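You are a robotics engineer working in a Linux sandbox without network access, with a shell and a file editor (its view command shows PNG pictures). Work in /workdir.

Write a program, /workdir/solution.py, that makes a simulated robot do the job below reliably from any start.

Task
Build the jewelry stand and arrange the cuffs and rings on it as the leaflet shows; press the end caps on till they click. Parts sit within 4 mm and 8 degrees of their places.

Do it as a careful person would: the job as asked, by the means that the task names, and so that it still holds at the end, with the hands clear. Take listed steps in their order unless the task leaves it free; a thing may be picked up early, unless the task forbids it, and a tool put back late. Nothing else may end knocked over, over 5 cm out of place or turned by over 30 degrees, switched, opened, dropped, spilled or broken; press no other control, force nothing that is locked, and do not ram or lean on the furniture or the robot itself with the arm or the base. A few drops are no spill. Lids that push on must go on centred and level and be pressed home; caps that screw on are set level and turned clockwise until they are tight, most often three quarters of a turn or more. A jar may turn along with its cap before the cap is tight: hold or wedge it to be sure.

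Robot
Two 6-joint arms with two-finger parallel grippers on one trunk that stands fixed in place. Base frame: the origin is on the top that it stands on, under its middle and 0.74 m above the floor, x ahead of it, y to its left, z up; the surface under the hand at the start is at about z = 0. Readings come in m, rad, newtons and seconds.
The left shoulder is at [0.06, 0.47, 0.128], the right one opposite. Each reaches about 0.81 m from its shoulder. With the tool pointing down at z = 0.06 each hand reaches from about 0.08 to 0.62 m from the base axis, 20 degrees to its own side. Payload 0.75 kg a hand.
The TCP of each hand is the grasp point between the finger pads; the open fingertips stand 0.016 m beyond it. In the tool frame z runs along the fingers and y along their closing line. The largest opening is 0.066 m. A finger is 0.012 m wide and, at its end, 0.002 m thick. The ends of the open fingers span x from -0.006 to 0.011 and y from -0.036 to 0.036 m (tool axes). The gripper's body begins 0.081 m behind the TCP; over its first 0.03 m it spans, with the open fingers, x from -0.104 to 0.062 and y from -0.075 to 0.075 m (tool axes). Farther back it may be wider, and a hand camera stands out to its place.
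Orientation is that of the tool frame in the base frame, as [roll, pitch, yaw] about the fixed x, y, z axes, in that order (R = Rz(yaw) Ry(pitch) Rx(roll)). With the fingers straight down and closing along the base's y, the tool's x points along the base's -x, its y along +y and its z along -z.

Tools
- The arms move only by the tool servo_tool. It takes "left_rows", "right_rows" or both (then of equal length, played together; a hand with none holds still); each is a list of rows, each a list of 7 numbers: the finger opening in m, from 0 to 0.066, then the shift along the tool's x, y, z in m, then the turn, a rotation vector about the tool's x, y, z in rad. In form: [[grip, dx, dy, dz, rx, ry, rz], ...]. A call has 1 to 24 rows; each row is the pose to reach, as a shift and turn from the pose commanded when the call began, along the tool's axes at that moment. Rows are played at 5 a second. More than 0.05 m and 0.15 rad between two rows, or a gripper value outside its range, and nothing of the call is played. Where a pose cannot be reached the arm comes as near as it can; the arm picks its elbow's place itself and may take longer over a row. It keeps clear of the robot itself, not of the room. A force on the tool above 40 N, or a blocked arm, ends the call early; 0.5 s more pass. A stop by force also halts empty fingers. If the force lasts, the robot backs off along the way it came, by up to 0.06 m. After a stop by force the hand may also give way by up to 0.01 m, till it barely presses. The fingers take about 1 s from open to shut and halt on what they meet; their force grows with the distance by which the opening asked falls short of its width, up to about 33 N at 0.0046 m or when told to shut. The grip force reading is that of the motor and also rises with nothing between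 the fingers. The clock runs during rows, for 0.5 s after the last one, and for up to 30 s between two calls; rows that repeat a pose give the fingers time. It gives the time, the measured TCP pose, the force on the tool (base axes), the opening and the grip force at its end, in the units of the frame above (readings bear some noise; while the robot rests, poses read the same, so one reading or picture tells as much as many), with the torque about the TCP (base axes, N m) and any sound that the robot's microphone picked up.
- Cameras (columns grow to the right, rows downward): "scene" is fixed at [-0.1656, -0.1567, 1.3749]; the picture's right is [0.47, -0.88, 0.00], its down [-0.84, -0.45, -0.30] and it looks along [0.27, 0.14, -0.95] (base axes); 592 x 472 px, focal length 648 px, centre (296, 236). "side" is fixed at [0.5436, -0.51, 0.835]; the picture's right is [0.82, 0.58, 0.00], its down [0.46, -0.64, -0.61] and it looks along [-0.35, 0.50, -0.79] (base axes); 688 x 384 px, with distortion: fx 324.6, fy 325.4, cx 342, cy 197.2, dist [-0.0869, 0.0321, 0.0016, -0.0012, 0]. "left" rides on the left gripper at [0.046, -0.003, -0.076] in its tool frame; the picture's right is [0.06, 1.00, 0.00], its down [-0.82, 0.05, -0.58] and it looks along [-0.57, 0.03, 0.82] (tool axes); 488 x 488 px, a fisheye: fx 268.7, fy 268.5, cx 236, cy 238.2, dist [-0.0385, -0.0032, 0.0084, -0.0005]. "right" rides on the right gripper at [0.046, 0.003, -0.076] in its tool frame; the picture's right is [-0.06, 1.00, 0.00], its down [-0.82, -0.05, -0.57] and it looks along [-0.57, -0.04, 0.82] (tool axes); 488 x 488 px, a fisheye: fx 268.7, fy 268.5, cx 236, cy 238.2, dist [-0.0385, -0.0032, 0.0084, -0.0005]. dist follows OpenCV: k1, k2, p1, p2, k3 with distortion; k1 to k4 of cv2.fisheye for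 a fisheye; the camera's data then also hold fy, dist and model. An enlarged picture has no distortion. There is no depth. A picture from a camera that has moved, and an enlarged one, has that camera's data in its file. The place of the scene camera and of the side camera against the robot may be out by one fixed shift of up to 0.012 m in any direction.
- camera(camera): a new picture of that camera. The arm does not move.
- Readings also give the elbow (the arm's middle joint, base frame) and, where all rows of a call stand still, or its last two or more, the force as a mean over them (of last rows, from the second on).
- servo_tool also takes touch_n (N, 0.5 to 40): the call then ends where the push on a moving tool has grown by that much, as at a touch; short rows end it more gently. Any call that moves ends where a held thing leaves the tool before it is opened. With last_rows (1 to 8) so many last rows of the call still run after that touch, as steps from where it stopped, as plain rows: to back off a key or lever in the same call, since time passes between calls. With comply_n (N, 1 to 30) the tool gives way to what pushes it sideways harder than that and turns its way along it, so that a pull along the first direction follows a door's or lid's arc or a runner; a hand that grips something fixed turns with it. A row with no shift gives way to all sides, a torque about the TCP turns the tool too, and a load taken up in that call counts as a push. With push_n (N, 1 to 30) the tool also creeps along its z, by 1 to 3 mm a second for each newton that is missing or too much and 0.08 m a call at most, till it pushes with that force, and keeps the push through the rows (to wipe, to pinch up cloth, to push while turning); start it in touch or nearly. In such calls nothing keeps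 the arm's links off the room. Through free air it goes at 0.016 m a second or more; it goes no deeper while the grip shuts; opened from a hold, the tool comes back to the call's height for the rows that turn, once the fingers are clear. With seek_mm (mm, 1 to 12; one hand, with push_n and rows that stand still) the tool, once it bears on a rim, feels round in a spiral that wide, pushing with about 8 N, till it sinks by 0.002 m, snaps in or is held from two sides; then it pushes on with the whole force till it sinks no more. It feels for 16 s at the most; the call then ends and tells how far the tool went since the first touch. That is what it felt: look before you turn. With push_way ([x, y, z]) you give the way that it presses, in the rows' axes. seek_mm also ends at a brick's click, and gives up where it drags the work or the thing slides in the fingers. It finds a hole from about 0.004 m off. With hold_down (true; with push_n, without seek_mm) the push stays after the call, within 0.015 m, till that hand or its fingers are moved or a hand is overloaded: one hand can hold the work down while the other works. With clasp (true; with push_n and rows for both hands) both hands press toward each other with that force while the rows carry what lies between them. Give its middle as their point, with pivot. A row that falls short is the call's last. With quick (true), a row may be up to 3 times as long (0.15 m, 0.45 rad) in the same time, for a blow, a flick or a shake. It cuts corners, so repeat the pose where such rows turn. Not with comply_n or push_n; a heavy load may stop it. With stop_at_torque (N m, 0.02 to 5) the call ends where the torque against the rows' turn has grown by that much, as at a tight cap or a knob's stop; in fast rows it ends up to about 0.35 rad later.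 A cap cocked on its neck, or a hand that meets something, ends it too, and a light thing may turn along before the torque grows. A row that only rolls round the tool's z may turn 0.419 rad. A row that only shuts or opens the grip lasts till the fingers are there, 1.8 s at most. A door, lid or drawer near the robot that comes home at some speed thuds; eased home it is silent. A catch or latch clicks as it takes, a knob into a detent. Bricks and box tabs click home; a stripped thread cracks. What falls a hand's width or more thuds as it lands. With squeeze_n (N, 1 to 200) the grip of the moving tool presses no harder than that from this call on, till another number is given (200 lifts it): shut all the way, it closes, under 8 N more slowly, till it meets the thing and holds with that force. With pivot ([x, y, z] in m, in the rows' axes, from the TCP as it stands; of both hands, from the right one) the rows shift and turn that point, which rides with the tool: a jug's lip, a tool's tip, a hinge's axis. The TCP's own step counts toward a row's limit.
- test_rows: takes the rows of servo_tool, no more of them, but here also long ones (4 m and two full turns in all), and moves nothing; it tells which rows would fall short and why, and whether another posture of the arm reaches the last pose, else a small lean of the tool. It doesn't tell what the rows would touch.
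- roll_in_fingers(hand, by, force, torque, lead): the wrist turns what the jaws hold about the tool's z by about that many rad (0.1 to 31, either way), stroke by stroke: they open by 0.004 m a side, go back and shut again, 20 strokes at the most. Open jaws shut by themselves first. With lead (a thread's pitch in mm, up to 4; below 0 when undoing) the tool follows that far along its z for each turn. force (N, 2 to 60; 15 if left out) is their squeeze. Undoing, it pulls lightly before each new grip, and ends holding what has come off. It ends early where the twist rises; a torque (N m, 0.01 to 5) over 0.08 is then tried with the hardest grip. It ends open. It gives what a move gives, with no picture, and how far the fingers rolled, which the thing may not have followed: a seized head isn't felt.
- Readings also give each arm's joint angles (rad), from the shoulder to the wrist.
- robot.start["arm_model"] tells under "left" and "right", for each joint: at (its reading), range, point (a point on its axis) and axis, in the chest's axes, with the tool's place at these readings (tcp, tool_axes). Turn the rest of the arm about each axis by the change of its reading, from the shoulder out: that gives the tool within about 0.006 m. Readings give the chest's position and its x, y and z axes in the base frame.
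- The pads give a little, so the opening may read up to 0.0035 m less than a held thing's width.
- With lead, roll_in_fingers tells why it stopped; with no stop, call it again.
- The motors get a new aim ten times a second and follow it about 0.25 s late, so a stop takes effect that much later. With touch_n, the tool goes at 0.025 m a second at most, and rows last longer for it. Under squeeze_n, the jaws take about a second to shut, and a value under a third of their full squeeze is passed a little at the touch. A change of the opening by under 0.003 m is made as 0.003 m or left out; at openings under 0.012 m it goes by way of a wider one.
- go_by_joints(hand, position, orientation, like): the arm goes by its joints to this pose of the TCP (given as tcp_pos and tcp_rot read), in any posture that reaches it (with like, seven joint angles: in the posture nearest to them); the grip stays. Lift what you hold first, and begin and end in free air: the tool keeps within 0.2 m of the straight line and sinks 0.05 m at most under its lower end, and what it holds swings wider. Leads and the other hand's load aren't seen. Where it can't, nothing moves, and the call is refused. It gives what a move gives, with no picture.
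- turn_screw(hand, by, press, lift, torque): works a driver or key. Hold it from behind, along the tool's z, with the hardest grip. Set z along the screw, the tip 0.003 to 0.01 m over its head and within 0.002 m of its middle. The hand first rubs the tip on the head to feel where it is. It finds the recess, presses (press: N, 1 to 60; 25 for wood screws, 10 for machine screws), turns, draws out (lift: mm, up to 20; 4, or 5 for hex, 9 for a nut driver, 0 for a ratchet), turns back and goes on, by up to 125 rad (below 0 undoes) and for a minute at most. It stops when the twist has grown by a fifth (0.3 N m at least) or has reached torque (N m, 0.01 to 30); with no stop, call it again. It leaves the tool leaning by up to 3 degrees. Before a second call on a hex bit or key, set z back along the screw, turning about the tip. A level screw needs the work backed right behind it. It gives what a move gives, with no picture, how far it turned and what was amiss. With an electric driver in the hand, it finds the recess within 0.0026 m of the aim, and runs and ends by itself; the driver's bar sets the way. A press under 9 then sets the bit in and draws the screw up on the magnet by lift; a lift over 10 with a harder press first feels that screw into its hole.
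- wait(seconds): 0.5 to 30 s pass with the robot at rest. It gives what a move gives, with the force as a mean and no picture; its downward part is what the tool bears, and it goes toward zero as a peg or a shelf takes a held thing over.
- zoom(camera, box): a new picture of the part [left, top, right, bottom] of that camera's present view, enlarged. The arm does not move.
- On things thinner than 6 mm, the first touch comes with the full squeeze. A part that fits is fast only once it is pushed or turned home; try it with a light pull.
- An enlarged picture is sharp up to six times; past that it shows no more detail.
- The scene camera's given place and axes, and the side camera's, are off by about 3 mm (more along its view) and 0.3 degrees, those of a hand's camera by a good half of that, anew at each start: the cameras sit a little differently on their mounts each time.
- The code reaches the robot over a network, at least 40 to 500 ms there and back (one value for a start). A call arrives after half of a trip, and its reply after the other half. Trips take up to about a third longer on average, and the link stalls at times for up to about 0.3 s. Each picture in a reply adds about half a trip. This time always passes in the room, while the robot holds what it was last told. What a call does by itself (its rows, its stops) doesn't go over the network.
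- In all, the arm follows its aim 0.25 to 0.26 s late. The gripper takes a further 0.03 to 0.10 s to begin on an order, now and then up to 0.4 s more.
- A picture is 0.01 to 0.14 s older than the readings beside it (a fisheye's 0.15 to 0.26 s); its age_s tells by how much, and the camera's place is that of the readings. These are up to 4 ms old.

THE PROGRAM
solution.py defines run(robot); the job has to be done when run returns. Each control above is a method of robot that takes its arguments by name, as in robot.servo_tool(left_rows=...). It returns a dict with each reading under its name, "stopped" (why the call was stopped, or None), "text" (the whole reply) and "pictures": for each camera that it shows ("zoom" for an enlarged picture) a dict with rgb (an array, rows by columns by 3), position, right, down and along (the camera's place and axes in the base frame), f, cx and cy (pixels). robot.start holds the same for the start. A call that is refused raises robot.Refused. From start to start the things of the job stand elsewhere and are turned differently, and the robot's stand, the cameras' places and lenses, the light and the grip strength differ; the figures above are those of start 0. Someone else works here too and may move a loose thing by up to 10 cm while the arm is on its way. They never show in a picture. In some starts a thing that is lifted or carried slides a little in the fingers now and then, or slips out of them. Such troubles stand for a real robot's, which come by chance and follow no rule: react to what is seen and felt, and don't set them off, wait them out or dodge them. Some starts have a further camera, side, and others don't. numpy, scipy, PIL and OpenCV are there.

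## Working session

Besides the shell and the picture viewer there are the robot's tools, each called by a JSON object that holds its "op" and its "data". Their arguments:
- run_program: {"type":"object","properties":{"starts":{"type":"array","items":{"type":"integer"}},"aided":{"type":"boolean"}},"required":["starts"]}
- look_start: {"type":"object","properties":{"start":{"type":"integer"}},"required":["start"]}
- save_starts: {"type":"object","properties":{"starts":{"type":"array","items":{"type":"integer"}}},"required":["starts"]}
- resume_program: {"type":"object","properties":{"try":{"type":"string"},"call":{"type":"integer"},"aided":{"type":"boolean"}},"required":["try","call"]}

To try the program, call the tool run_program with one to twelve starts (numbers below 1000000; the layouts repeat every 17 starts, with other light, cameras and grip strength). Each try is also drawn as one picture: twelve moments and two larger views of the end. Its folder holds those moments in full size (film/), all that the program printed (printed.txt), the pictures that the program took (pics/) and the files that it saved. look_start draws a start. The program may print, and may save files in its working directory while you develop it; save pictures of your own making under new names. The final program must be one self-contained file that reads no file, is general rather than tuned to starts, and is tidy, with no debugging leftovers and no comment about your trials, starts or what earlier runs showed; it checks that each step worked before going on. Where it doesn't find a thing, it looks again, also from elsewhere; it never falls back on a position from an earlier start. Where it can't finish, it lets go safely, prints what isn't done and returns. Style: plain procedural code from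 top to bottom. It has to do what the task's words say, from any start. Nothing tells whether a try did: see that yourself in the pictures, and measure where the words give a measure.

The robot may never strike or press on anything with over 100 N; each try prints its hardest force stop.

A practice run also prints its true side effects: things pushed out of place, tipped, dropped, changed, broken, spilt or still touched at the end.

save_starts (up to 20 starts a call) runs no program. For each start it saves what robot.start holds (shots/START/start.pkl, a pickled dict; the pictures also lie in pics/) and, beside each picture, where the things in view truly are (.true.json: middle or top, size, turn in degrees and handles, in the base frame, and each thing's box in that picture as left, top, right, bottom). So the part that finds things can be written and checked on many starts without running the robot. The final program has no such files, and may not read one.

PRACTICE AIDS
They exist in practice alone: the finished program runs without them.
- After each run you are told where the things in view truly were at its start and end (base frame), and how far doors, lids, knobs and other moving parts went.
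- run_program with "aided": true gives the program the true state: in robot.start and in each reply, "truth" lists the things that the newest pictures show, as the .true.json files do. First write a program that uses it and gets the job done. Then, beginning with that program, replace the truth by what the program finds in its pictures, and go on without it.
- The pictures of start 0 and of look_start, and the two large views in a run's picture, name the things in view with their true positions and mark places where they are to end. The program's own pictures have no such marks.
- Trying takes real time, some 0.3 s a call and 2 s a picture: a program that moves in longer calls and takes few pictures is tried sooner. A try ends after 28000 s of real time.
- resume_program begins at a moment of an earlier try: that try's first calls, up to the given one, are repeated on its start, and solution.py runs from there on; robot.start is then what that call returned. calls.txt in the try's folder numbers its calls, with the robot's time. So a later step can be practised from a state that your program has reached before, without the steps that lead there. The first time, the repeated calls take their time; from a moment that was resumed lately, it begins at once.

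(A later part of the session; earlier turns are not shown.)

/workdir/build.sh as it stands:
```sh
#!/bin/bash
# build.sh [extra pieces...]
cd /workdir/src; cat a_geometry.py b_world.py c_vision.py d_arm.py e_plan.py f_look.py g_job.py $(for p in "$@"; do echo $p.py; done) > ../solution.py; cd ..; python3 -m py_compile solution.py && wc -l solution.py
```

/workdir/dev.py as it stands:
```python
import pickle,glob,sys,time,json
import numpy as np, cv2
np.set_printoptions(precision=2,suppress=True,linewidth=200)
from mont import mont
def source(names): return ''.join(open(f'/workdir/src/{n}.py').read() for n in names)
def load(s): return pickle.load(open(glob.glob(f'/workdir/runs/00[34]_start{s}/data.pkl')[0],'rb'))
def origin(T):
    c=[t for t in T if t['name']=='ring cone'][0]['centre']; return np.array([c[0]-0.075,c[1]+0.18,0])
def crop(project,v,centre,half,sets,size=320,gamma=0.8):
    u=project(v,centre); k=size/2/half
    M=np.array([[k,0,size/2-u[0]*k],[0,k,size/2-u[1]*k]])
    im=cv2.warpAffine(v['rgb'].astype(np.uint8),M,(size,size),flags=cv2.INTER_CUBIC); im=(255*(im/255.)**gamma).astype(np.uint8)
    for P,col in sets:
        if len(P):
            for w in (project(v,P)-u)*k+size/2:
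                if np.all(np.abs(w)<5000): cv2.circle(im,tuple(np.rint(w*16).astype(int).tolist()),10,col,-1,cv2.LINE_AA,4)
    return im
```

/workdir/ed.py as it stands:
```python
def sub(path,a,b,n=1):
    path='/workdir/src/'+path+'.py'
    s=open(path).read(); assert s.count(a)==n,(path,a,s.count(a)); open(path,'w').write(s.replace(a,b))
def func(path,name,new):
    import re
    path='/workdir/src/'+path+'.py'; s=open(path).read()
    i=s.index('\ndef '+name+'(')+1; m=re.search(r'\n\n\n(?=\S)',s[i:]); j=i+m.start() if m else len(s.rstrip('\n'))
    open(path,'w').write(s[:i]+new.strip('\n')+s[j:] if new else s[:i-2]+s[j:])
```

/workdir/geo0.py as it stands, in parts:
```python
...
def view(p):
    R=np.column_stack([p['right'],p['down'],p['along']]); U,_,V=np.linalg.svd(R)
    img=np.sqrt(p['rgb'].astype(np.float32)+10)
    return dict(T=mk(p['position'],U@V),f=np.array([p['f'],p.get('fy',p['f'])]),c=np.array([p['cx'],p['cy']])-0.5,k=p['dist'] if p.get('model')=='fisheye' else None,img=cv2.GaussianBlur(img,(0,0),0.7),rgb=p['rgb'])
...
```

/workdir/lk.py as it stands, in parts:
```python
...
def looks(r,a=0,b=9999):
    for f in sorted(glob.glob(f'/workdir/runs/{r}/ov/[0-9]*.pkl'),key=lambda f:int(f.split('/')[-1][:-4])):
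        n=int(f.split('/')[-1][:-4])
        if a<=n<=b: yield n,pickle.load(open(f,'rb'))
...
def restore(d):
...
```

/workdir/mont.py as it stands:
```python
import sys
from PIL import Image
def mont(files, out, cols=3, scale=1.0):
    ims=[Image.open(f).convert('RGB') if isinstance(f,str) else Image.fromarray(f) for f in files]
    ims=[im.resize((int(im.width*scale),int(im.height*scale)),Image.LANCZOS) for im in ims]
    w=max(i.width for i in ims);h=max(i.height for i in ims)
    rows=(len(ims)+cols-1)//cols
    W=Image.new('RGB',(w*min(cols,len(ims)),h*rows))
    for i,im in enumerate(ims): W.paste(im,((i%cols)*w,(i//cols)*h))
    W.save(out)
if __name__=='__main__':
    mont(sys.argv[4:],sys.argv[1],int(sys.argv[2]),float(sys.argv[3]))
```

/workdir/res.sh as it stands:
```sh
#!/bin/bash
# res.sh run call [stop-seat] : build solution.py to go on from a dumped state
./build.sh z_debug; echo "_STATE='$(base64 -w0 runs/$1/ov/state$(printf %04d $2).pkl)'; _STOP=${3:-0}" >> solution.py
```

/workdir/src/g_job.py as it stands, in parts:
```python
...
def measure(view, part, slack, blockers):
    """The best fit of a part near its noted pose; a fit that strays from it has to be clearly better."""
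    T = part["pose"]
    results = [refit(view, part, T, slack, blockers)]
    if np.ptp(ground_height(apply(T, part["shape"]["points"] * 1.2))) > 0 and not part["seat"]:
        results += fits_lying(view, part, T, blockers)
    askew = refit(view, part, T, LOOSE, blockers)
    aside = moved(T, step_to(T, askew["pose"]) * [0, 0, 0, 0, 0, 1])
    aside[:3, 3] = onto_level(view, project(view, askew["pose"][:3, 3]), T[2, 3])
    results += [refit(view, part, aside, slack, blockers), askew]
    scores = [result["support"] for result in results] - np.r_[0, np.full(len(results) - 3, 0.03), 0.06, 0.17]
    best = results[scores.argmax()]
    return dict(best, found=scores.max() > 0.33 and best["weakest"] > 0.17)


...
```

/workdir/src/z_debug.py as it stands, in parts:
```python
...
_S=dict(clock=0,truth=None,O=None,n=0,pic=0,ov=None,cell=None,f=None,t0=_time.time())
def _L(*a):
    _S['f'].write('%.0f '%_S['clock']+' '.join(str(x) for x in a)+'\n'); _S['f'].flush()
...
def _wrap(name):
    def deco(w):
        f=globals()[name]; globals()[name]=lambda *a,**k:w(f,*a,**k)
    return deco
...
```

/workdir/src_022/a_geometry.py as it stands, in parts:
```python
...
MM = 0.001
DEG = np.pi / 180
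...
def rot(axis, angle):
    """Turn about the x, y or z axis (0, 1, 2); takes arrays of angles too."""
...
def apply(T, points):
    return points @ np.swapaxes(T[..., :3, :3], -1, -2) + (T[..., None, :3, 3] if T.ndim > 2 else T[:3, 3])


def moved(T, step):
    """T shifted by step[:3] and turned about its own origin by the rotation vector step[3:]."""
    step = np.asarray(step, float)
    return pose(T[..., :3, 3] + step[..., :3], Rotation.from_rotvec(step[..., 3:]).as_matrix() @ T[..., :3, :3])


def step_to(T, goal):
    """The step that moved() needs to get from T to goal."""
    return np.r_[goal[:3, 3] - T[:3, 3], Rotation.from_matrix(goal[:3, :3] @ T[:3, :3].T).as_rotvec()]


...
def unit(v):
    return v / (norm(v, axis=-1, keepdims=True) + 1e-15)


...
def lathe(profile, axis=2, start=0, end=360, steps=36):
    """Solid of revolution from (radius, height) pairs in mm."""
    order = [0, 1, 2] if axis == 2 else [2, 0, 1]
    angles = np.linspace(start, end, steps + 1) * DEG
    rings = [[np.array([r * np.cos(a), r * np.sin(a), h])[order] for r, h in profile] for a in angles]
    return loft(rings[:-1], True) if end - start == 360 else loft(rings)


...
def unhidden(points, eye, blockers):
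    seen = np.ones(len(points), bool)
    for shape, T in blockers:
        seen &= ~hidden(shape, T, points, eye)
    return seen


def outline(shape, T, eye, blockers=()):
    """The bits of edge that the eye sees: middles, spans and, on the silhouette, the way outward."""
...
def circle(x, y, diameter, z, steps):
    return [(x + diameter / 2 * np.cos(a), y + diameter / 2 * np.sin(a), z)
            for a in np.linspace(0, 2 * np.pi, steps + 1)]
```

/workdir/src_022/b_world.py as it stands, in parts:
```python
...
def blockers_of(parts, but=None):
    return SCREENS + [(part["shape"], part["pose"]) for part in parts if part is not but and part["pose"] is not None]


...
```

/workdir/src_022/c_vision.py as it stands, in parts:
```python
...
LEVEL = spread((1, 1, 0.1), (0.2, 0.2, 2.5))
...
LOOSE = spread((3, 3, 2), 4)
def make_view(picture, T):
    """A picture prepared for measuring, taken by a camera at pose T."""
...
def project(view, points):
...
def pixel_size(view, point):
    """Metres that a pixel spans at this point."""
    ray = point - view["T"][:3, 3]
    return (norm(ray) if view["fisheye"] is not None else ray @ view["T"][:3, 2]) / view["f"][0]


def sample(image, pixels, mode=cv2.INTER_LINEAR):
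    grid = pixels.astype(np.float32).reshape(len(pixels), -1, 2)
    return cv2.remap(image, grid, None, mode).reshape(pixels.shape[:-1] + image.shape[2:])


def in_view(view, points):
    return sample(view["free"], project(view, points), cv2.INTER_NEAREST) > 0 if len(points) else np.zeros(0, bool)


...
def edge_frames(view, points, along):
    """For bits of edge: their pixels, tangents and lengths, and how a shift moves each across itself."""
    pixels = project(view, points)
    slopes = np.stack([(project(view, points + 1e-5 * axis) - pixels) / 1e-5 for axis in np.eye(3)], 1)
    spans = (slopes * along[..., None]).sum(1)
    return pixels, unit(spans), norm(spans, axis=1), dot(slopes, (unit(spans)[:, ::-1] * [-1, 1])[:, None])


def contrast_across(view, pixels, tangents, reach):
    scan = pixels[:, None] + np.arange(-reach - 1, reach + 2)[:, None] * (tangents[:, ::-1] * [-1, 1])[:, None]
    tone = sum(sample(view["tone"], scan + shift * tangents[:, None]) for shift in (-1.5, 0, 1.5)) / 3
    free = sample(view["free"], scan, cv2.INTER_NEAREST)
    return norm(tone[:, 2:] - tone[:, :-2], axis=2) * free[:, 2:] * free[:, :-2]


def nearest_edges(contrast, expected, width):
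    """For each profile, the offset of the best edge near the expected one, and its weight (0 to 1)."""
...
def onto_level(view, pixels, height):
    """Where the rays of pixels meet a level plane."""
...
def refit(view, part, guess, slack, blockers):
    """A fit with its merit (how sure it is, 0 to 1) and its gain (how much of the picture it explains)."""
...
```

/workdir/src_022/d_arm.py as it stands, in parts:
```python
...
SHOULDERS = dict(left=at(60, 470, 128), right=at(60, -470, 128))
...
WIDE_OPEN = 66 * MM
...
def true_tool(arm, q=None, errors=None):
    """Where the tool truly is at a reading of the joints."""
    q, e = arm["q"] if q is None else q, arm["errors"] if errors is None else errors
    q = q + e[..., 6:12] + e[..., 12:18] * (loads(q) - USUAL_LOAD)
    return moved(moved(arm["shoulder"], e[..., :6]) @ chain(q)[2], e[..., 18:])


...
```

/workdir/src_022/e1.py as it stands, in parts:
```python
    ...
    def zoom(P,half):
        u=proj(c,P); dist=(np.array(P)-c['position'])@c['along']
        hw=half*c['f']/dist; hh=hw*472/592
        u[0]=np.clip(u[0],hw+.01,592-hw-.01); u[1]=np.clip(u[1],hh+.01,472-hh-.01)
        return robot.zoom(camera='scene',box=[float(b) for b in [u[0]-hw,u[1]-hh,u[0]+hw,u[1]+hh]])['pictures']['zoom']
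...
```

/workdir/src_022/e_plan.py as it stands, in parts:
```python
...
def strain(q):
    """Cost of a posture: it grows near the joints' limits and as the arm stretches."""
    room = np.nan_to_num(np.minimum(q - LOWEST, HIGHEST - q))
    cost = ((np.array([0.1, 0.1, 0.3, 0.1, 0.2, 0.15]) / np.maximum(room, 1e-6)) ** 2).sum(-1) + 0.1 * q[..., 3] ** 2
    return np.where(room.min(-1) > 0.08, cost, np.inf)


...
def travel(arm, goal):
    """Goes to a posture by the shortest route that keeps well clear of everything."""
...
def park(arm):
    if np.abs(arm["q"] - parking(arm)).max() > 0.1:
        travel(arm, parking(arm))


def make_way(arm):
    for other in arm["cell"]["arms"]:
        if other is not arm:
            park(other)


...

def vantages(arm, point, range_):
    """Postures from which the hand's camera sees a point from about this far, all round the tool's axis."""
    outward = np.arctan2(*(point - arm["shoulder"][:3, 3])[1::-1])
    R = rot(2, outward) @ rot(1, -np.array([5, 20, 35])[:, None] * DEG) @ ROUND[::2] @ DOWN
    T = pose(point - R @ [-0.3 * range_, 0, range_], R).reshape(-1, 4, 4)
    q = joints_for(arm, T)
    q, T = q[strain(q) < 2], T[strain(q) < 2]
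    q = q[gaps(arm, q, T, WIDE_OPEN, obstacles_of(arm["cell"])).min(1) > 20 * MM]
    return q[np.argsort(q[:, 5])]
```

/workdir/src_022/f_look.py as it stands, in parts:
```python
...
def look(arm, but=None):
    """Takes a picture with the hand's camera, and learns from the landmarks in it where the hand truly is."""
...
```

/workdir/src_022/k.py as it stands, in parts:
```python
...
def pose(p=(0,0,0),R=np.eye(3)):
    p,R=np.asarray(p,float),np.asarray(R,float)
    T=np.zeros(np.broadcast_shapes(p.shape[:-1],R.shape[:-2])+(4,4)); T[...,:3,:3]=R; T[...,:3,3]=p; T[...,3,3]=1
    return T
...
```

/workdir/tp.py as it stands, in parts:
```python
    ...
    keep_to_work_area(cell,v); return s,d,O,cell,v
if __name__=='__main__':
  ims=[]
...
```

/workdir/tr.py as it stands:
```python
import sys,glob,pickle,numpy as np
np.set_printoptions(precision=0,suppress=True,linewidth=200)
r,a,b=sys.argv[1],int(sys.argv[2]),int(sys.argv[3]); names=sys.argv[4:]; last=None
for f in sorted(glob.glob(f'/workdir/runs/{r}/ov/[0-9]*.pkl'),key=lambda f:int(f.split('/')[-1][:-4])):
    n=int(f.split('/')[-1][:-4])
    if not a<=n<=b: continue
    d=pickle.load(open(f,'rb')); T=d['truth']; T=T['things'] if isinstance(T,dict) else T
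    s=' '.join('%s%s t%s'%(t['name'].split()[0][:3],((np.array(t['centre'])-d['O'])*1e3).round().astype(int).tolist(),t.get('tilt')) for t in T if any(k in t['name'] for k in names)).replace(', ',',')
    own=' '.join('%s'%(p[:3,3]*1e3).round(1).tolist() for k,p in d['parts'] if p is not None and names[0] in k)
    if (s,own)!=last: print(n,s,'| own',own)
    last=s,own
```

```bash
cd /workdir && python3 tr.py 024_start1030 582 900 bar cuff | sed 's/| own.*//' | sed -E 's/ (gol|sil|bla|tea)\[[^]]*\]//g' | awk '{k=$0; sub(/^[0-9]+ /,"",k); if(k!=l) print; l=k}' | cut -c1-100; sed -n '/ 1002 *aim/,/PUT/p' runs/024_start1030/log.txt | head -0; awk '$1>=1002 && $1<=1020' runs/024_start1030/log.txt | sed -E 's/ +/ /g; s/\[ /[/g; s/sag.*//' | cut -c1-140; echo; python3 tr.py 024_start1031 380 970 bar cuff | sed 's/| own.*//' | sed -E 's/ (gol|sil|bla|tea)\[[^]]*\]//g' | awk '{k=$0; sub(/^[0-9]+ /,"",k); if(k!=l) print; l=k}' | cut -c1-100
```

```text
582 vel[35,0,98] t54 t1 t2 t2 t1 
590 vel[35,0,98] t55 t1 t3 t3 t2 
607 vel[35,0,98] t55 t0 t3 t3 t1 
621 vel[35,0,98] t59 t4 t8 t7 t3 
653 vel[35,0,98] t62 t7 t11 t10 t6 
657 vel[35,0,98] t63 t8 t11 t11 t7 
695 vel[35,0,98] t64 t8 t12 t11 t7 
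716 vel[35,0,98] t73 t18 t21 t21 t12 
725 vel[35,0,98] t75 t20 t23 t23 t12 
757 vel[35,0,98] t75 t20 t24 t23 t12 
792 vel[35,0,98] t76 t20 t24 t23 t13 
833 vel[35,0,98] t76 t20 t24 t24 t13 
1002 look 582 r sup 0.45 len 1.14 corr [-1.4 0.5 2.7] [-0.3 -0.1 -0.8] rest [0.2 -0.7 0.5 2.6 1.5 -2.2]
1002 aim 0.46 goal [0.2 -0.2 0. ] err[0.2 -1. 1. ] tilt 0/1
1004 glide 583 z99.8 miss [-0.8 -0.8 -0.6 -3.1 0.7 -2.3] F [-0.5 -1.7 -1. ] 
1006 glide 584 z99.8 miss [-0.9 -0.9 -0.5 -3.1 2.6 -1.9] F [-0.6 -1.5 -0.9] 
1007 glide 585 z99.8 miss [0.2 0.8 1.2 4. -2.6 4.2] F [0.1 -0.1 -0.4] 
1009 glide 586 z99.8 miss [0.3 0.2 0.4 1.9 -1.6 2.4] F [-0.2 1.1 0.2] 
1010 grip 64.3 -> 64.4 0.0
1012 glide 588 z152.9 miss [-0.1 0.2 -0.4 -1.9 0.5 -3.2] F [0.1 -0.2 -0.4] 
1014 look 590 r sup 0.63 len 0.94 corr [0.1 -1.2 -0.3] [-0.5 -0. 0.2] rest [0.7 -0.6 0.2 1.5 2.1 -1.1]
1014 sight 590 teal cuff 0.61/0.56 0.67/0.62 0.62/0.58 moved [-1.3 1.2 0. 0.1 -0. 0.9] [34.3 -52.8 88.5][-0. -0. 91.] err[0.3 0.2 -0.5] tilt
1014 PUT teal cuff seated [34.3 -52.8 88.5][-0. -0. 91.]
1014 PLAN 590 walnut cone right cost 0.9 direct w15 tilts 10 10 3.1s

388 vel[36,1,98] t45 t13 t0 t0 t0 
408 vel[36,1,98] t45 t1 t0 t0 t0 
422 vel[36,1,98] t45 t0 t0 t0 t0 
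445 vel[36,1,98] t45 t1 t0 t0 t0 
462 vel[35,0,98] t45 t1 t0 t0 t0 
469 vel[35,0,98] t45 t0 t0 t0 t0 
492 vel[35,0,98] t45 t0 t1 t0 t0 
515 vel[35,0,98] t45 t1 t2 t0 t0 
522 vel[35,0,98] t45 t0 t2 t0 t0 
563 vel[35,0,98] t45 t0 t3 t0 t0 
574 vel[35,0,98] t45 t0 t3 t4 t0 
603 vel[35,0,98] t45 t0 t3 t7 t0 
662 vel[35,0,98] t45 t0 t3 t6 t2 
679 vel[35,0,98] t45 t0 t3 t6 t1 
743 vel[35,0,98] t45 t0 t3 t6 t2 
```

```bash
cd /workdir && f(){ awk -v a="PLAN $2" -v n=$3 'index($0,a){p=1} p{print} p&&/PUT/&&++c>=n{exit}' runs/$1/log.txt | grep -vE "glide|travel" | sed -E 's/ +/ /g; s/\[ /[/g; s/corr.*//' | cut -c1-170; }; f 024_start1031 67 1; echo; f 024_start1033 173 2 | tail -n +8 | head -22
```

```text
138 PLAN 67 walnut upright left cost 2.0 direct w36 tilts 30 30 0.5s
144 look 70 l sup 0.80 len 0.53 
144 flip 70 walnut upright top 0.54 False
144 sight 70 walnut upright 0.59/0.59 0.66/0.62 0.59/0.59 0.62/0.61 0.55/0.52 moved [-0.2 -0.5 -0.3 -0.1 0. 0.2] [-100. 205.8 63.6][-0. -0. 5.] err[-0. -0.2 -0.4] tilt 0/
149 look 74 l sup 0.81 len 0.49 
149 flip 74 walnut upright top 0.51 False
149 sight 74 walnut upright 0.63/0.61 0.64/0.63 0.61/0.60 0.65/0.64 0.56/0.53 moved [0.3 -0.1 -0.2 -0.2 0.1 0.1] [-99.7 205.7 63.4][-0. -0. 5.] err[0.3 -0.3 -0.6] tilt 0/
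161 grip 0.0 -> 35.0 28.2
171 look 85 l sup 0.78 len 0.54 
171 inhand 85 0.44 0.44 0.60 slid [0.7 1.1 -0.2 -1.8 -0.1 -1.2] err[-1. -0.4 -0.4] tilt 2/1
171 aim goal [0. 0. 0.] err[-1. -0.4 -0.4] tilt 2/1
179 look 91 l sup 0.77 len 0.42 
179 aim goal [0. 0. 0.] err[-0.8 0. -0.3] tilt 0/1
189 lower 98 12.3 of 13 [36.5 -87.2 83.4][-1. 1. 90.] err[-0.5 -0.2 -0.6] tilt 1/2
200 lower 106 11.8 of 13 [35.9 -87.2 82.9][-0. 0. 90.] err[-1.1 -0.2 -1.1] tilt 1/2
210 lower 113 11.9 of 13 [37.7 -87.9 83. ][-0. 1. 90.] err[-0.3 -0.9 -1. ] tilt 1/2
214 look 116 l sup 0.79 len 0.55 
214 inhand 116 0.60 0.60 0.61 slid [-0.1 0.1 -0.1 0.1 -1.1 0. ] err[-0.8 -0.7 -1. ] tilt 1/2
214 aim goal [0. 0. 0.] err[-0.8 -0.7 -1. ] tilt 1/2
221 look 122 l sup 0.76 len 0.46 
221 aim goal [0. 0. 0.] err[-0.4 0.1 -0.3] tilt 0/1
233 lower 130 11.8 of 13 [34.1 -85.6 82.8][-0. 0. 90.] err[-0.9 -0.6 -0.2] tilt 0/1
250 lower 142 12.0 of 13 [36.1 -88.9 83.1][-0. 1. 90.] err[-0.9 -0.9 -0.9] tilt 1/2
269 lower 155 12.2 of 13 [36.5 -85.1 83.2][-0. 0. 90.] err[-0.5 -0.1 -0.8] tilt 0/2
272 look 158 l sup 0.79 len 0.54 
272 inhand 158 0.56 0.60 0.60 slid [0.9 -0. 0.4 0. -0.6 -0. ] err[-0.8 -1.9 -0.3] tilt 1/3
272 aim goal [0. 0. 0.] err[-0.8 -1.9 -0.3] tilt 1/3
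280 look 164 l sup 0.75 len 0.48 
280 aim goal [0. 0. 0.] err[-1.2 -1.6 -1.2] tilt 0/2
292 lower 172 3.0 of 13 [32.8 -87.1 74.1][-0. 0. 90.] err[-1.2 -1.1 -0.9] tilt 1/2
293 grip 44.9 -> 44.9 0.0
298 look 176 l sup 0.81 len 0.65 
298 flip 176 walnut upright seated 0.59 False
298 sight 176 walnut upright 0.43/0.27 0.76/0.74 0.72/0.70 0.75/0.73 0.64/0.61 moved [3.1 1.1 -0.1 0. 0.2 0.2] [35.9 -86. 70.9][-0. 0. 90.] err[-0.1 -0. -0.1] tilt 0/0
298 PUT walnut upright seated [35.9 -86. 70.9][-0. 0. 90.]

311 grip 0.0 -> 41.2 32.5
323 look 191 l sup 0.79 len 0.66 
323 inhand 191 0.90 0.90 0.91 slid [0.1 0. 0.5 -0. -0.2 0. ] err[0.4 -0.6 0.5] tilt 0/0
323 aim 0.00 goal [0.2 0. 0. ] err[0.4 -0.6 0.5] tilt 0/0
328 look 196 l sup 0.77 len 0.66 
328 aim 0.00 goal [0.2 0. 0. ] err[0.4 -0.4 0.3] tilt 0/0
339 lower 204 0.4 of 9 [35.9 -86.9 124.5][0. -1. -90.] err[-0.1 0.1 0.5] tilt 1/1
340 grip 51.2 -> 51.2 0.0
343 look 208 l sup 0.78 len 0.75 
343 flip 208 gold cap seated 0.35 False
343 sight 208 gold cap 0.61/0.60 0.88/0.87 0.62/0.61 0.89/0.87 0.47/0.40 moved [1.2 0.7 5.6 -0. -6.1 0.5] [37.1 -86.2 129.6][7. -1. -89.] err[2.1 -0.2 5.6] tilt 7/0
343 PUT gold cap loose [37.1 -86.2 129.6][7. -1. -89.]
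343 PLAN 208 gold cap right cost 1.8 direct w42 tilts 20 20 0.6s
361 look 214 r sup 0.75 len 0.50 
361 flip 214 gold cap top 0.53 False
361 sight 214 gold cap 0.48/0.40 0.81/0.79 0.54/0.31 0.81/0.79 0.55/0.50 moved [-1.7 0.1 -5.4 3.4 5.8 0. ] [35.4 -86.1 124.2][1. 3. -89.] err[0.4 -0.1 0.2] tilt 3/0
366 look 219 r sup 0.78 len 0.54 
366 flip 219 gold cap top 0.57 False
366 sight 219 gold cap 0.80/0.77 0.81/0.78 0.80/0.77 0.81/0.78 0.55/0.54 moved [0.1 0.2 -0.4 -0.1 0.1 -0.1] [35.5 -85.9 123.9][1. 3. -89.] err[0.5 0.1 -0.1] tilt 3/0
372 grip 0.0 -> 41.2 32.7
378 look 227 r sup 0.72 len 0.58 
378 inhand 227 0.61 0.68 0.85 slid [0.1 0.1 0.5 -1.9 4.3 0.7] err[0.3 0.7 -0.6] tilt 5/3
```

```bash
cd /workdir && ls runs/024_start1033/ov | grep -E "^20[0-9]"; grep -E "look (196|208)" runs/024_start1033/log.txt | cut -c1-150; python3 mont.py v/m.png 2 0.6 runs/024_start1033/ov/196.jpg runs/024_start1033/ov/208.jpg; cat lk.py
```

```text
208.jpg
208.pkl
328   look 196 l sup 0.77 len 0.66  corr [-0.6  1.6 -1.1] [-0.   0.  -0.3] rest [-0.3 -0.4  0.  -0.2 -4.   2.3]
343   look 208 l sup 0.78 len 0.75  corr [-0.9  0.6  1. ] [ 0.2  0.4 -0. ] rest [-0.5 -0.6 -0.1  0.6 -4.2  1.3]
from tp import *
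def looks(r,a=0,b=9999):
    for f in sorted(glob.glob(f'/workdir/runs/{r}/ov/[0-9]*.pkl'),key=lambda f:int(f.split('/')[-1][:-4])):
        n=int(f.split('/')[-1][:-4])
        if a<=n<=b: yield n,pickle.load(open(f,'rb'))
_c={}
def restore(d):
    if 'c' not in _c: _c['c']=fake(np.zeros(3))
    cell=_c['c']; rgb=cv2.imdecode(d['png'],1)
    v=make_view(dict(rgb=rgb,f=d['f'][0],fy=d['f'][1],cx=d['centre'][0]+.5,cy=d['centre'][1]+.5,model='fisheye',dist=d['fisheye']),d['T'])
    v.update(free=np.unpackbits(d['free'])[:rgb[...,0].size].reshape(rgb.shape[:2]),doubt=d['doubt'],tool=d['tool']); held=None
    for p,(n,T) in zip(cell['parts'],d['parts']):
        p['pose']=T; p['seat']=None
        if T is not None:
            for s in cell['seats']:
                if s['name']==n and norm((s['pose']-T)[:3,3])<0.007: p['seat']=s; s['part']=p
        elif d['held'] and d['held'][0]==n and held is None: held=p; p['in hand']=d['held'][1]
    t=d['truth']; return cell,v,held,(t['things'] if isinstance(t,dict) else t)
```

View /workdir/v/m.png

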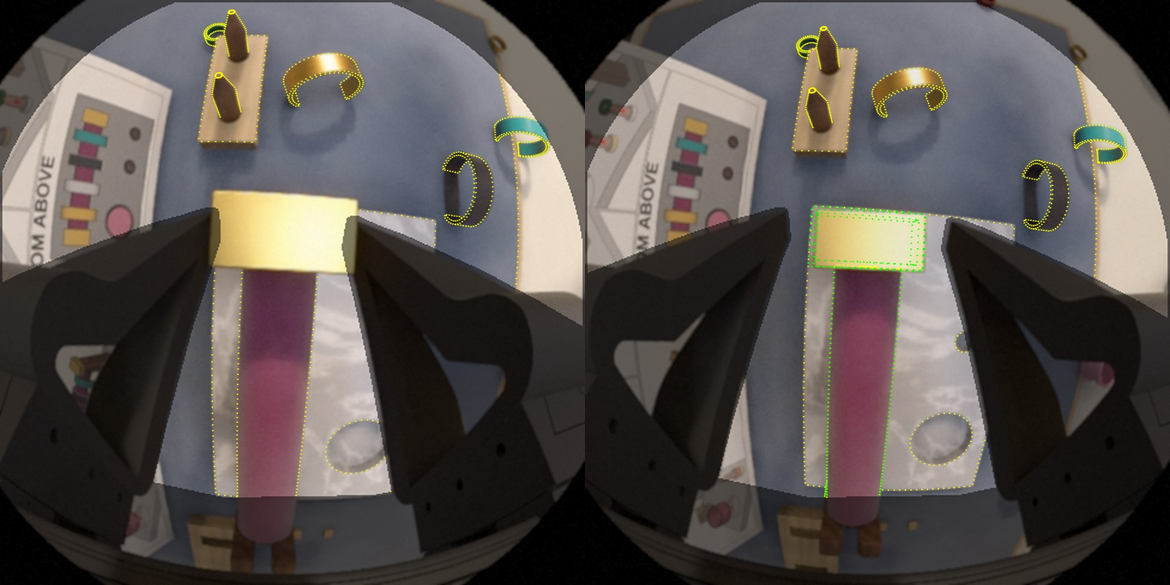

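```bash
cd /workdir && cat > e3.py <<'EOF'
from ed import *
sub('e_plan','''def vantages(arm, point, range_):
    """Postures from which the hand's camera sees a point from about this far, all round the tool's axis."""''','''def vantages(arm, point, ahead, aside=0.05):
    """Postures that have a point this far ahead of the hand and in its camera's sight, all round the tool's axis."""''')
sub('e_plan','[-0.3 * range_, 0, range_]','[-aside, 0, ahead]')
sub('g_job','''    askew = refit(view, part, T, LOOSE, blockers)
    aside = moved(T, step_to(T, askew["pose"]) * [0, 0, 0, 0, 0, 1])
    aside[:3, 3] = onto_level(view, project(view, askew["pose"][:3, 3]), T[2, 3])
    results += [refit(view, part, aside, slack, blockers), askew]
    scores = [result["support"] for result in results] - np.r_[0, np.full(len(results) - 3, 0.03), 0.06, 0.17]
    best = results[scores.argmax()]
    return dict(best, found=scores.max() > 0.33 and best["weakest"] > 0.17)
''','''    doubts = [0] + [0.03] * (len(results) - 1)
    if results[0]["weakest"] < 0.56:
        askew = refit(view, part, T, LOOSE, blockers)
        aside = moved(T, step_to(T, askew["pose"]) * [0, 0, 0, 0, 0, 1])
        aside[:3, 3] = onto_level(view, project(view, askew["pose"][:3, 3]), T[2, 3])
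        results += [refit(view, part, aside, slack, blockers), askew]
        doubts += [0.06, 0.17]
    scores = np.subtract([result["support"] for result in results], doubts)
    best = results[scores.argmax()]
    return dict(best, found=scores.max() > 0.33 and best["weakest"] > 0.17)
''')
EOF
python3 e3.py; cat > src/x2.py <<'EOF'
def build(cell):
    k=0
    for arm in cell['arms']:
        make_way(arm)
        side=np.sign(SHOULDERS[arm['hand']][1,3])
        for y,ahead,aside,az in ((36,0.05,0.095,0),(36,0.05,0.095,35),(0,0.07,0.11,20),(0,0.05,0.095,-30)):
            point=np.array([35,side*y,72])*MM
            Q=vantages(arm,point,ahead,aside)
            if not len(Q): _L('none'); continue
            rays=unit(point-(true_tool(arm,Q)@arm['mount'])[:,:3,3])
            want=rot(2,-side*az*DEG)@rot(1,15*DEG)@X
            i=(rays@want-0.02*strain(Q)).argmax()
            arm['grip']=WIDE_OPEN; travel(arm,Q[i]); v=look(arm)
            _L('VIEW',_S['n'],len(Q),'elev %.0f az %.0f'%(np.degrees(-np.arcsin(rays[i,2])),np.degrees(np.arctan2(rays[i,1],rays[i,0]))),'%.2f'%strain(Q[i]))
            u=project(v,point); n=_S['n']
            z=cell['robot'].zoom(camera=arm['hand'],box=[float(c) for c in np.r_[u-75,u+75]])['pictures']['zoom']
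            _pickle.dump(dict(zoom=z,whole=_S['whole']),open('ov/z%03d.pkl'%n,'wb'))
        park(arm)
@_wrap('hand_picture')
def _(f,arm):
    _S['whole']=f(arm); return _S['whole']
EOF
ls runs/024_start1030/ov | grep state | tail -2; ls runs/024_start1034/ov | grep state | tail -1;  sed -i 's#./build.sh z_debug;#./build.sh z_debug $4;#' res.sh; sed -n '868,874p' runs/024_start1030/calls.txt | cut -c1-100
```

```text
state0837.pkl
state0879.pkl
state0867.pkl
868 1475.7 s servo_tool
869 1477.1 s servo_tool
870 1478.5 s servo_tool
871 1479.8 s servo_tool
872 1481.2 s servo_tool
873 1482.5 s servo_tool
874 1483.9 s servo_tool
```

```bash
cd /workdir && ./res.sh 024_start1030 879 0 x2; sed -n '878,881p' runs/024_start1030/calls.txt | cut -c1-100
```

```text
1983 solution.py
878 1490.1 s wait
879 1490.4 s camera
880 1496.0 s servo_tool
881 1501.0 s servo_tool
```

{"op": "resume_program", "data": {"try": "024_start1030", "call": 879, "aided": true}}

```text
start 1030: the program ran to its end; ended at 1574 s after 40 calls; force stops 0; side effects: none; picture: runs/025_start1030/film.png
truly, at the start (base frame, m): walnut upright middle [0.305, 0.368, 0.064], turned 8.0 degrees; walnut upright middle [0.253, 0.068, 0.064], turned -11.0 degrees; velvet bar middle [0.171, 0.249, 0.023], turned -122.0 degrees; gold cuff middle [0.411, -0.394, 0.028], turned -169.0 degrees; silver cuff middle [0.282, -0.247, 0.033], turned 172.0 degrees; black cuff middle [0.297, -0.353, 0.033], turned 95.0 degrees; teal cuff middle [0.202, -0.049, 0.033], turned -134.0 degrees; ring cone middle [0.45, -0.17, 0.047], turned -90.0 degrees; ring cone middle [0.45, -0.225, 0.047], turned -90.0 degrees; gold ring middle [0.455, -0.298, 0.014], turned -44.0 degrees; red ring middle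 [0.221, -0.24, 0.014], turned -70.0 degrees; silver ring middle [0.335, -0.194, 0.014], turned -68.0 degrees; green ring middle [0.196, 0.019, 0.014], turned 24.0 degrees; pink earring dish middle [0.179, -0.144, 0.021], turned -74.0 degrees; brass end cap middle [0.161, 0.082, 0.007], turned -152.0 degrees; brass end cap middle [0.397, 0.37, 0.016], turned 171.0 degrees
truly, at the end (base frame, m): walnut upright middle [0.411, 0.096, 0.071], turned -90.0 degrees; walnut upright middle [0.41, -0.075, 0.071], turned -90.0 degrees; velvet bar middle [0.41, 0.01, 0.098], turned 90.0 degrees; gold cuff middle [0.41, 0.065, 0.092], turned 90.0 degrees; silver cuff middle [0.409, 0.03, 0.092], turned 90.0 degrees; black cuff middle [0.409, -0.009, 0.092], turned -90.0 degrees; teal cuff middle [0.408, -0.043, 0.093], turned -90.0 degrees; ring cone middle [0.333, -0.069, 0.049], turned -106.0 degrees; ring cone middle [0.333, -0.015, 0.049], turned -135.0 degrees; gold ring middle [0.334, -0.015, 0.034], turned -139.0 degrees; red ring middle [0.333, -0.015, 0.043], turned -85.0 degrees; silver ring middle [0.333, -0.07, 0.034], turned 54.0 degrees; green ring middle [0.332, -0.07, 0.043], turned 66.0 degrees; pink earring dish middle [0.34, 0.071, 0.029], turned 133.0 degrees; brass end cap middle [0.41, -0.075, 0.123], turned -90.0 degrees; brass end cap middle [0.411, 0.096, 0.123], turned 90.0 degrees
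Done: both caps clicked, and all parts are in their places.
```

```bash
cd /workdir; grep -E "VIEW|none|LOST|CRASH|SETB" runs/025_start1030/log.txt; python3 - <<'EOF'
import pickle,glob,cv2,numpy as np
ims=[]
for f in sorted(glob.glob('/workdir/runs/025_start1030/ov/z*.pkl')):
    d=pickle.load(open(f,'rb')); ims.append(cv2.resize(d['zoom']['rgb'],(400,400)))
print({k:(v if k!='rgb' else v.shape) for k,v in d['zoom'].items()}); print({k:(v if k!='rgb' else v.shape) for k,v in d['whole'].items()})
while len(ims)%4: ims.append(0*ims[0])
cv2.imwrite('/workdir/v/m.png',np.vstack([np.hstack(ims[i:i+4]) for i in range(0,len(ims),4)])[...,::-1])
EOF
```

```text
1510 VIEW 885 20 elev 31 az -1 0.17
1516 VIEW 889 20 elev 25 az -25 0.18
1521 VIEW 893 14 elev 26 az -28 0.16
1528 VIEW 897 6 elev 40 az 21 0.25
1546 VIEW 904 15 elev 39 az -6 0.27
1552 VIEW 908 15 elev 37 az 22 0.17
1558 VIEW 912 10 elev 21 az 11 0.36
1564 VIEW 916 3 elev 39 az -20 0.31
{'position': array([0.2738, 0.0591, 0.1837]), 'right': array([0.5909, 0.7379, 0.3262]), 'down': array([ 0.5043, -0.6535,  0.5646]), 'along': array([ 0.6297, -0.1691, -0.7583]), 'f': 760.9, 'cx': 214.8, 'cy': 43.5, 'age_s': 0.237, 'rgb': (488, 488, 3)}
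{'position': array([0.2739, 0.059 , 0.1836]), 'right': array([0.5906, 0.7381, 0.3262]), 'down': array([ 0.5041, -0.6531,  0.5652]), 'along': array([ 0.6302, -0.1694, -0.7578]), 'f': 268.7, 'cx': 236.0, 'cy': 238.2, 'fy': 268.5, 'dist': array([-0.0385, -0.0032,  0.0084, -0.0005]), 'model': 'fisheye', 'age_s': 0.241, 'rgb': (488, 488, 3)}
```

View /workdir/v/m.png

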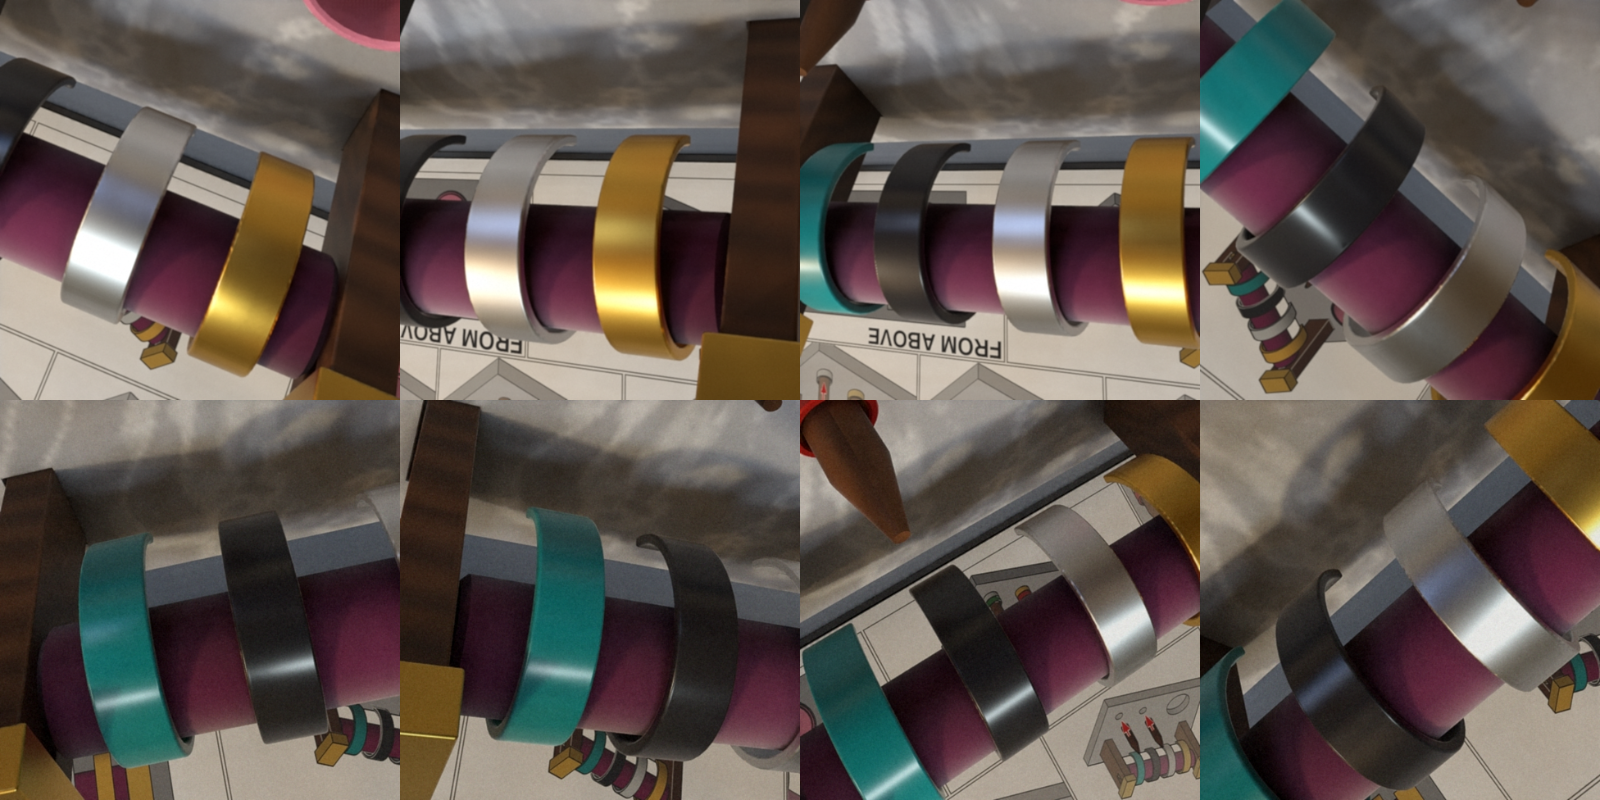

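```bash
cd /workdir && export OMP_NUM_THREADS=1 OPENBLAS_NUM_THREADS=1 && ./build.sh >/dev/null && head -12 tp.py && cat > r1.py <<'EOF'
from lk import *
import sys
ROLLS=np.arange(-48,49,2)*DEG
def scan(view,part,T,blockers):
    out=[]
    for roll in ROLLS:
        points,along,_=outline(part['shape'],moved(T,[0,0,0,0,roll,0]),view['T'][:3,3],blockers)
        keep=in_view(view,points)&(points[:,2]<T[2,3]+8*MM)
        if keep.sum()<3: out.append(0); continue
        pixels,tangents,spans,_=edge_frames(view,points[keep],along[keep])
        w=nearest_edges(contrast_across(view,pixels,tangents,5),np.zeros(len(pixels)),W)[1]
        out.append((w-B)@spans*pixel_size(view,T[:3,3])/MM)
    return np.array(out)
def zoomed(v,z,scale=1):
    if scale!=1: z=dict(z,rgb=cv2.resize(z['rgb'],None,fx=scale,fy=scale,interpolation=cv2.INTER_AREA),f=z['f']*scale,cx=z['cx']*scale,cy=z['cy']*scale)
    zv=make_view(z,v['T']); zv['doubt']=v['doubt']
    px=np.indices(zv['free'].shape).transpose(1,2,0)[...,::-1]
    zv['free']&=sample(v['free'],project(v,apply(v['T'],np.dstack([(px-zv['centre'])/zv['f'],np.ones(px.shape[:2])]))),cv2.INTER_NEAREST)
    return zv
if __name__=='__main__':
  W,B=1.5,0.4
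  for mode in sys.argv[2:]:
    tot={}
    print('mode',mode)
    for n,d in looks(sys.argv[1]):
        cell,v,held,truth=restore(d)
        if mode!='w': v=zoomed(v,pickle.load(open(f'runs/{sys.argv[1]}/ov/z{n:03d}.pkl','rb'))['zoom'],float(mode))
        s=''
        for p in [s['part'] for s in cell['seats'][5:9]]:
            bl=blockers_of(cell['parts'],p); r=refit(v,p,p['pose'],LEVEL,bl)
            if r['length']<0.06: s+='%-22s'%'-'; continue
            c=scan(v,p,r['pose'],bl); tot[p['name']]=tot.get(p['name'],0)+c
            s+='%-22s'%('%s %.2f %+.0f (%.0f)'%(p['name'][:3],r['support'],ROLLS[c.argmax()]/DEG,c.max()-c[np.abs(ROLLS)<5*DEG].max()))
        print(n,s)
    for k,c in tot.items(): print(k[:4],'%+.0f'%(ROLLS[c.argmax()]/DEG),(c-c.max()).round().astype(int)[::2].tolist())
EOF
python3 r1.py 025_start1030 w 1 0.6
```

```text
from dev import *
import re
exec(source(['a_geometry','b_world','c_vision','d_arm','e_plan','f_look','g_job']))
def fake(O):
    global go_by_joints
    go_by_joints=lambda arm,q:arm.update(q=q,command=q,adrift=False,opening=0.066)
    class R: start=load(0)['start'] if 'start' in load(0) else pickle.load(open('/workdir/shots/0/start.pkl','rb'))
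    cell=set_up(R); place_robot(cell,pose(-O))
    for arm in cell['arms']: go_by_joints(arm,parking(arm))
    return cell
def err(p,truth,O):
    T=p['pose']; c=apply(T,np.array([0,0,0.004*(p['kind']=='cuff')]))
mode w
885 gol 0.85 +0 (0)       sil 0.72 -14 (1)      bla 0.74 -28 (4)      -                     
889 gol 0.75 +0 (0)       sil 0.62 +0 (0)       bla 0.67 -24 (11)     -                     
893 gol 0.80 +0 (0)       sil 0.66 +2 (0)       bla 0.66 -24 (8)      tea 0.65 -16 (6)      
897 gol 0.62 -30 (7)      sil 0.62 -48 (2)      bla 0.67 -14 (2)      tea 0.77 -42 (0)      
904 -                     sil 0.68 -48 (5)      bla 0.75 -42 (0)      tea 0.75 -14 (2)      
908 gol 0.66 -24 (11)     sil 0.62 -46 (3)      bla 0.63 -44 (8)      tea 0.74 +14 (6)      
912 gol 0.62 -8 (20)      sil 0.69 -8 (7)       bla 0.66 -8 (1)       tea 0.78 -28 (3)      
916 gol 0.81 -42 (0)      sil 0.68 -28 (1)      bla 0.67 -22 (7)      tea 0.66 -16 (5)      
gold -22 [-36, -23, -34, -16, -23, -2, -7, -17, -10, -28, -5, -40, -27, -70, -107, -128, -149, -153, -184, -177, -206, -225, -226, -279, -291]
silv +0 [-18, -23, -46, -22, -31, -8, -17, -17, -19, -32, -7, -35, 0, -34, -60, -81, -102, -124, -195, -194, -211, -204, -187, -240, -245]
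blac -22 [-29, -23, -40, -26, -31, -5, -7, -14, -15, -37, -26, -45, -38, -59, -108, -115, -135, -141, -216, -226, -248, -275, -271, -311, -326]
teal -14 [-31, -30, -41, -22, -32, -17, -17, -17, -4, -18, -8, -24, -16, -43, -59, -57, -75, -96, -135, -151, -169, -176, -183, -219, -242]
mode 1
885 gol 0.69 +0 (0)       sil 0.56 +0 (0)       bla 0.56 +0 (0)       -                     
889 gol 0.68 +0 (0)       sil 0.66 +0 (0)       bla 0.55 -24 (19)     -                     
893 gol 0.55 +0 (0)       sil 0.64 +0 (0)       bla 0.56 -22 (13)     tea 0.63 -14 (13)     
897 gol 0.68 -22 (3)      sil 0.58 +0 (0)       bla 0.51 -22 (3)      tea 0.68 +0 (0)       
904 -                     -                     bla 0.64 +0 (0)       tea 0.55 -14 (2)      
908 -                     sil 0.52 +12 (2)      bla 0.51 -24 (6)      tea 0.60 +14 (1)      
912 gol 0.42 -22 (23)     sil 0.50 -36 (23)     bla 0.63 -2 (0)       tea 0.75 +0 (0)       
916 gol 0.74 -42 (0)      sil 0.47 -24 (1)      bla 0.51 -10 (1)      tea 0.65 -14 (3)      
gold -14 [-51, -43, -47, -25, -44, -15, -20, -16, -9, -21, -10, -36, 0, -56, -80, -92, -104, -106, -132, -126, -164, -190, -198, -227, -241]
silv +0 [-52, -47, -50, -29, -40, -21, -18, -18, -19, -29, -9, -30, 0, -56, -69, -92, -88, -100, -162, -153, -199, -194, -212, -215, -244]
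blac -24 [-54, -49, -60, -39, -43, -18, 0, -21, -12, -29, -18, -39, -32, -63, -109, -88, -106, -119, -178, -198, -212, -238, -229, -259, -271]
teal -14 [-53, -55, -59, -37, -46, -25, -28, -23, -10, -13, -5, -19, -7, -37, -45, -61, -78, -89, -117, -120, -134, -136, -151, -179, -207]
mode 0.6
885 gol 0.78 +0 (0)       sil 0.73 +0 (0)       bla 0.55 +2 (0)       -                     
889 gol 0.70 +0 (0)       sil 0.72 +0 (0)       bla 0.59 -4 (0)       -                     
893 gol 0.62 +0 (0)       sil 0.65 +2 (0)       bla 0.62 -24 (13)     tea 0.69 -22 (10)     
897 gol 0.71 -22 (6)      sil 0.58 -20 (1)      bla 0.60 -22 (2)      tea 0.78 -2 (0)       
904 -                     -                     bla 0.66 +0 (0)       tea 0.62 -14 (3)      
908 -                     sil 0.51 +12 (2)      bla 0.54 +16 (5)      tea 0.61 -14 (3)      
912 gol 0.42 -44 (21)     sil 0.59 -28 (4)      bla 0.66 -44 (5)      tea 0.82 +0 (0)       
916 gol 0.85 -14 (0)      sil 0.54 -16 (0)      bla 0.59 -22 (5)      tea 0.73 -10 (5)      
gold -22 [-39, -32, -36, -16, -23, -4, -9, -12, -10, -19, -4, -33, -7, -55, -83, -99, -111, -120, -142, -145, -179, -196, -209, -227, -250]
silv +0 [-53, -40, -55, -39, -42, -20, -29, -28, -26, -38, -19, -30, 0, -44, -71, -89, -99, -86, -153, -162, -199, -206, -197, -210, -242]
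blac -22 [-48, -34, -54, -29, -29, -15, -2, -21, -15, -35, -28, -32, -27, -57, -107, -87, -106, -116, -179, -191, -212, -233, -228, -268, -273]
teal -14 [-43, -43, -46, -31, -30, -17, -18, -19, -4, -8, -2, -17, -14, -36, -54, -57, -75, -91, -122, -128, -143, -148, -152, -176, -214]
```

```bash
cd /workdir && export OMP_NUM_THREADS=1 OPENBLAS_NUM_THREADS=1 && cat > r2.py <<'EOF'
from lk import *
from r1 import zoomed
import sys
A=np.arange(91,180,2.0)*DEG
ROLLS=np.arange(-42,43,2)*DEG
TOP=lathe([(27.7,-7.5),(27.7,7.5),(25.8,7.5),(25.8,-7.5)],axis=0,start=-20,end=200,steps=22)
def profile(view,part,T,blockers,im=None):
    eye=view['T'][:3,3]; out=[]
    side=np.sign((eye-T[:3,3])@T[:3,0])
    T=pose(T[:3,3],T[:3,:3]@(rot(2,np.pi) if T[1,0]<0 else np.eye(3))); side=np.sign((eye-T[:3,3])@T[:3,0])
    for s in (1,-1):
        ws=[]
        for r in (28,25.5):
            P=apply(T,np.c_[0*A+7.8*side,s*r*np.sin(A),r*np.cos(A)]*MM); D=np.c_[0*A,s*np.cos(A),-np.sin(A)]*r*2*DEG*MM@T[:3,:3].T
            seen=in_view(view,P)&unhidden(P,eye,blockers)
            pixels,tangents,spans,_=edge_frames(view,P,D)
            c=contrast_across(view,pixels,tangents,6)
            w=nearest_edges(c,np.zeros(len(P)),W)[1]
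            ws.append(np.where(seen,w,np.nan))
            if im is not None:
                for u,k,a in zip(pixels[seen],w[seen],A[seen]): cv2.circle(im,tuple(np.rint(u*16).astype(int).tolist()),22 if abs(a-133*DEG)<DEG else 9,(int(255*(1-k)),int(255*k),0),-1,cv2.LINE_AA,4)
        out.append((np.array(ws),spans*pixel_size(view,T[:3,3])/MM))
    return out
def score(out):
    e=[np.cumsum(np.nansum(w-B,0)*sp) for w,sp in out]
    return np.interp(133*DEG-ROLLS,A,e[0])+np.interp(133*DEG+ROLLS,A,e[1])
W,B=2,0.35
if __name__=='__main__':
  for mode in sys.argv[2:]:
    tot={}; ims=[]
    for n,d in looks(sys.argv[1]):
        cell,v,held,truth=restore(d)
        if mode!='w': v=zoomed(v,pickle.load(open(f'runs/{sys.argv[1]}/ov/z{n:03d}.pkl','rb'))['zoom'],float(mode))
        s=''; im=(255*(v['rgb']/255)**0.7).astype(np.uint8)
        for p in [s['part'] for s in cell['seats'][5:9]]:
            bl=blockers_of(cell['parts'],p); r=refit(v,p,p['pose'],LEVEL,bl)
            if r['length']<0.06: s+='%-22s'%'-'; continue
            c=score(profile(v,p,r['pose'],bl,im)); tot[p['name']]=tot.get(p['name'],0)+c
            s+='%-22s'%('%s %.2f %+.0f (%.1f)'%(p['name'][:3],r['support'],ROLLS[c.argmax()]/DEG,c.max()-c[np.abs(ROLLS)<5*DEG].max()))
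        print(n,s); ims.append(im)
    for k,c in tot.items(): print(k[:4],'%+.0f'%(ROLLS[c.argmax()]/DEG),(c-c.max()).round().astype(int)[::2].tolist())
    while len(ims)%4: ims.append(0*ims[0])
    cv2.imwrite('/workdir/v/m.png',np.vstack([np.hstack(ims[i:i+4]) for i in range(0,len(ims),4)])[...,::-1])
EOF
python3 r2.py 025_start1030 1
```

```text
885 gol 0.69 -4 (0.0)     sil 0.56 -8 (0.0)     bla 0.56 -6 (0.0)     -                     
889 gol 0.68 -22 (0.3)    sil 0.66 -20 (1.9)    bla 0.55 -24 (6.0)    -                     
893 gol 0.55 -22 (0.4)    sil 0.64 -20 (0.7)    bla 0.56 -26 (4.8)    tea 0.63 -20 (3.2)    
897 gol 0.68 -22 (3.1)    sil 0.58 -22 (0.7)    bla 0.51 -20 (0.2)    tea 0.68 +0 (0.0)     
904 -                     -                     bla 0.61 -2 (0.0)     tea 0.55 -4 (0.0)     
908 -                     sil 0.52 +8 (0.4)     bla 0.51 -24 (3.0)    tea 0.60 -12 (0.1)    
912 gol 0.43 -20 (2.2)    sil 0.50 -36 (2.7)    bla 0.63 -42 (2.3)    tea 0.74 +14 (0.7)    
916 gol 0.74 -24 (0.4)    sil 0.47 -20 (0.5)    bla 0.51 -24 (1.2)    tea 0.65 -12 (0.2)    
gold -22 [-8, -6, -4, -2, -1, 0, -1, -2, -4, -6, -7, -10, -16, -23, -29, -36, -44, -53, -63, -74, -83, -94]
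silv -20 [-11, -8, -6, -4, -2, 0, 0, -1, -2, -3, -5, -8, -10, -15, -19, -24, -32, -40, -49, -59, -68, -78]
blac -24 [-13, -10, -6, -3, -1, -1, -4, -7, -10, -13, -16, -21, -28, -34, -41, -50, -61, -73, -84, -96, -107, -119]
teal -14 [-14, -11, -8, -5, -2, -1, -1, 0, 0, 0, -1, -2, -4, -7, -10, -16, -23, -30, -38, -46, -55, -64]
```

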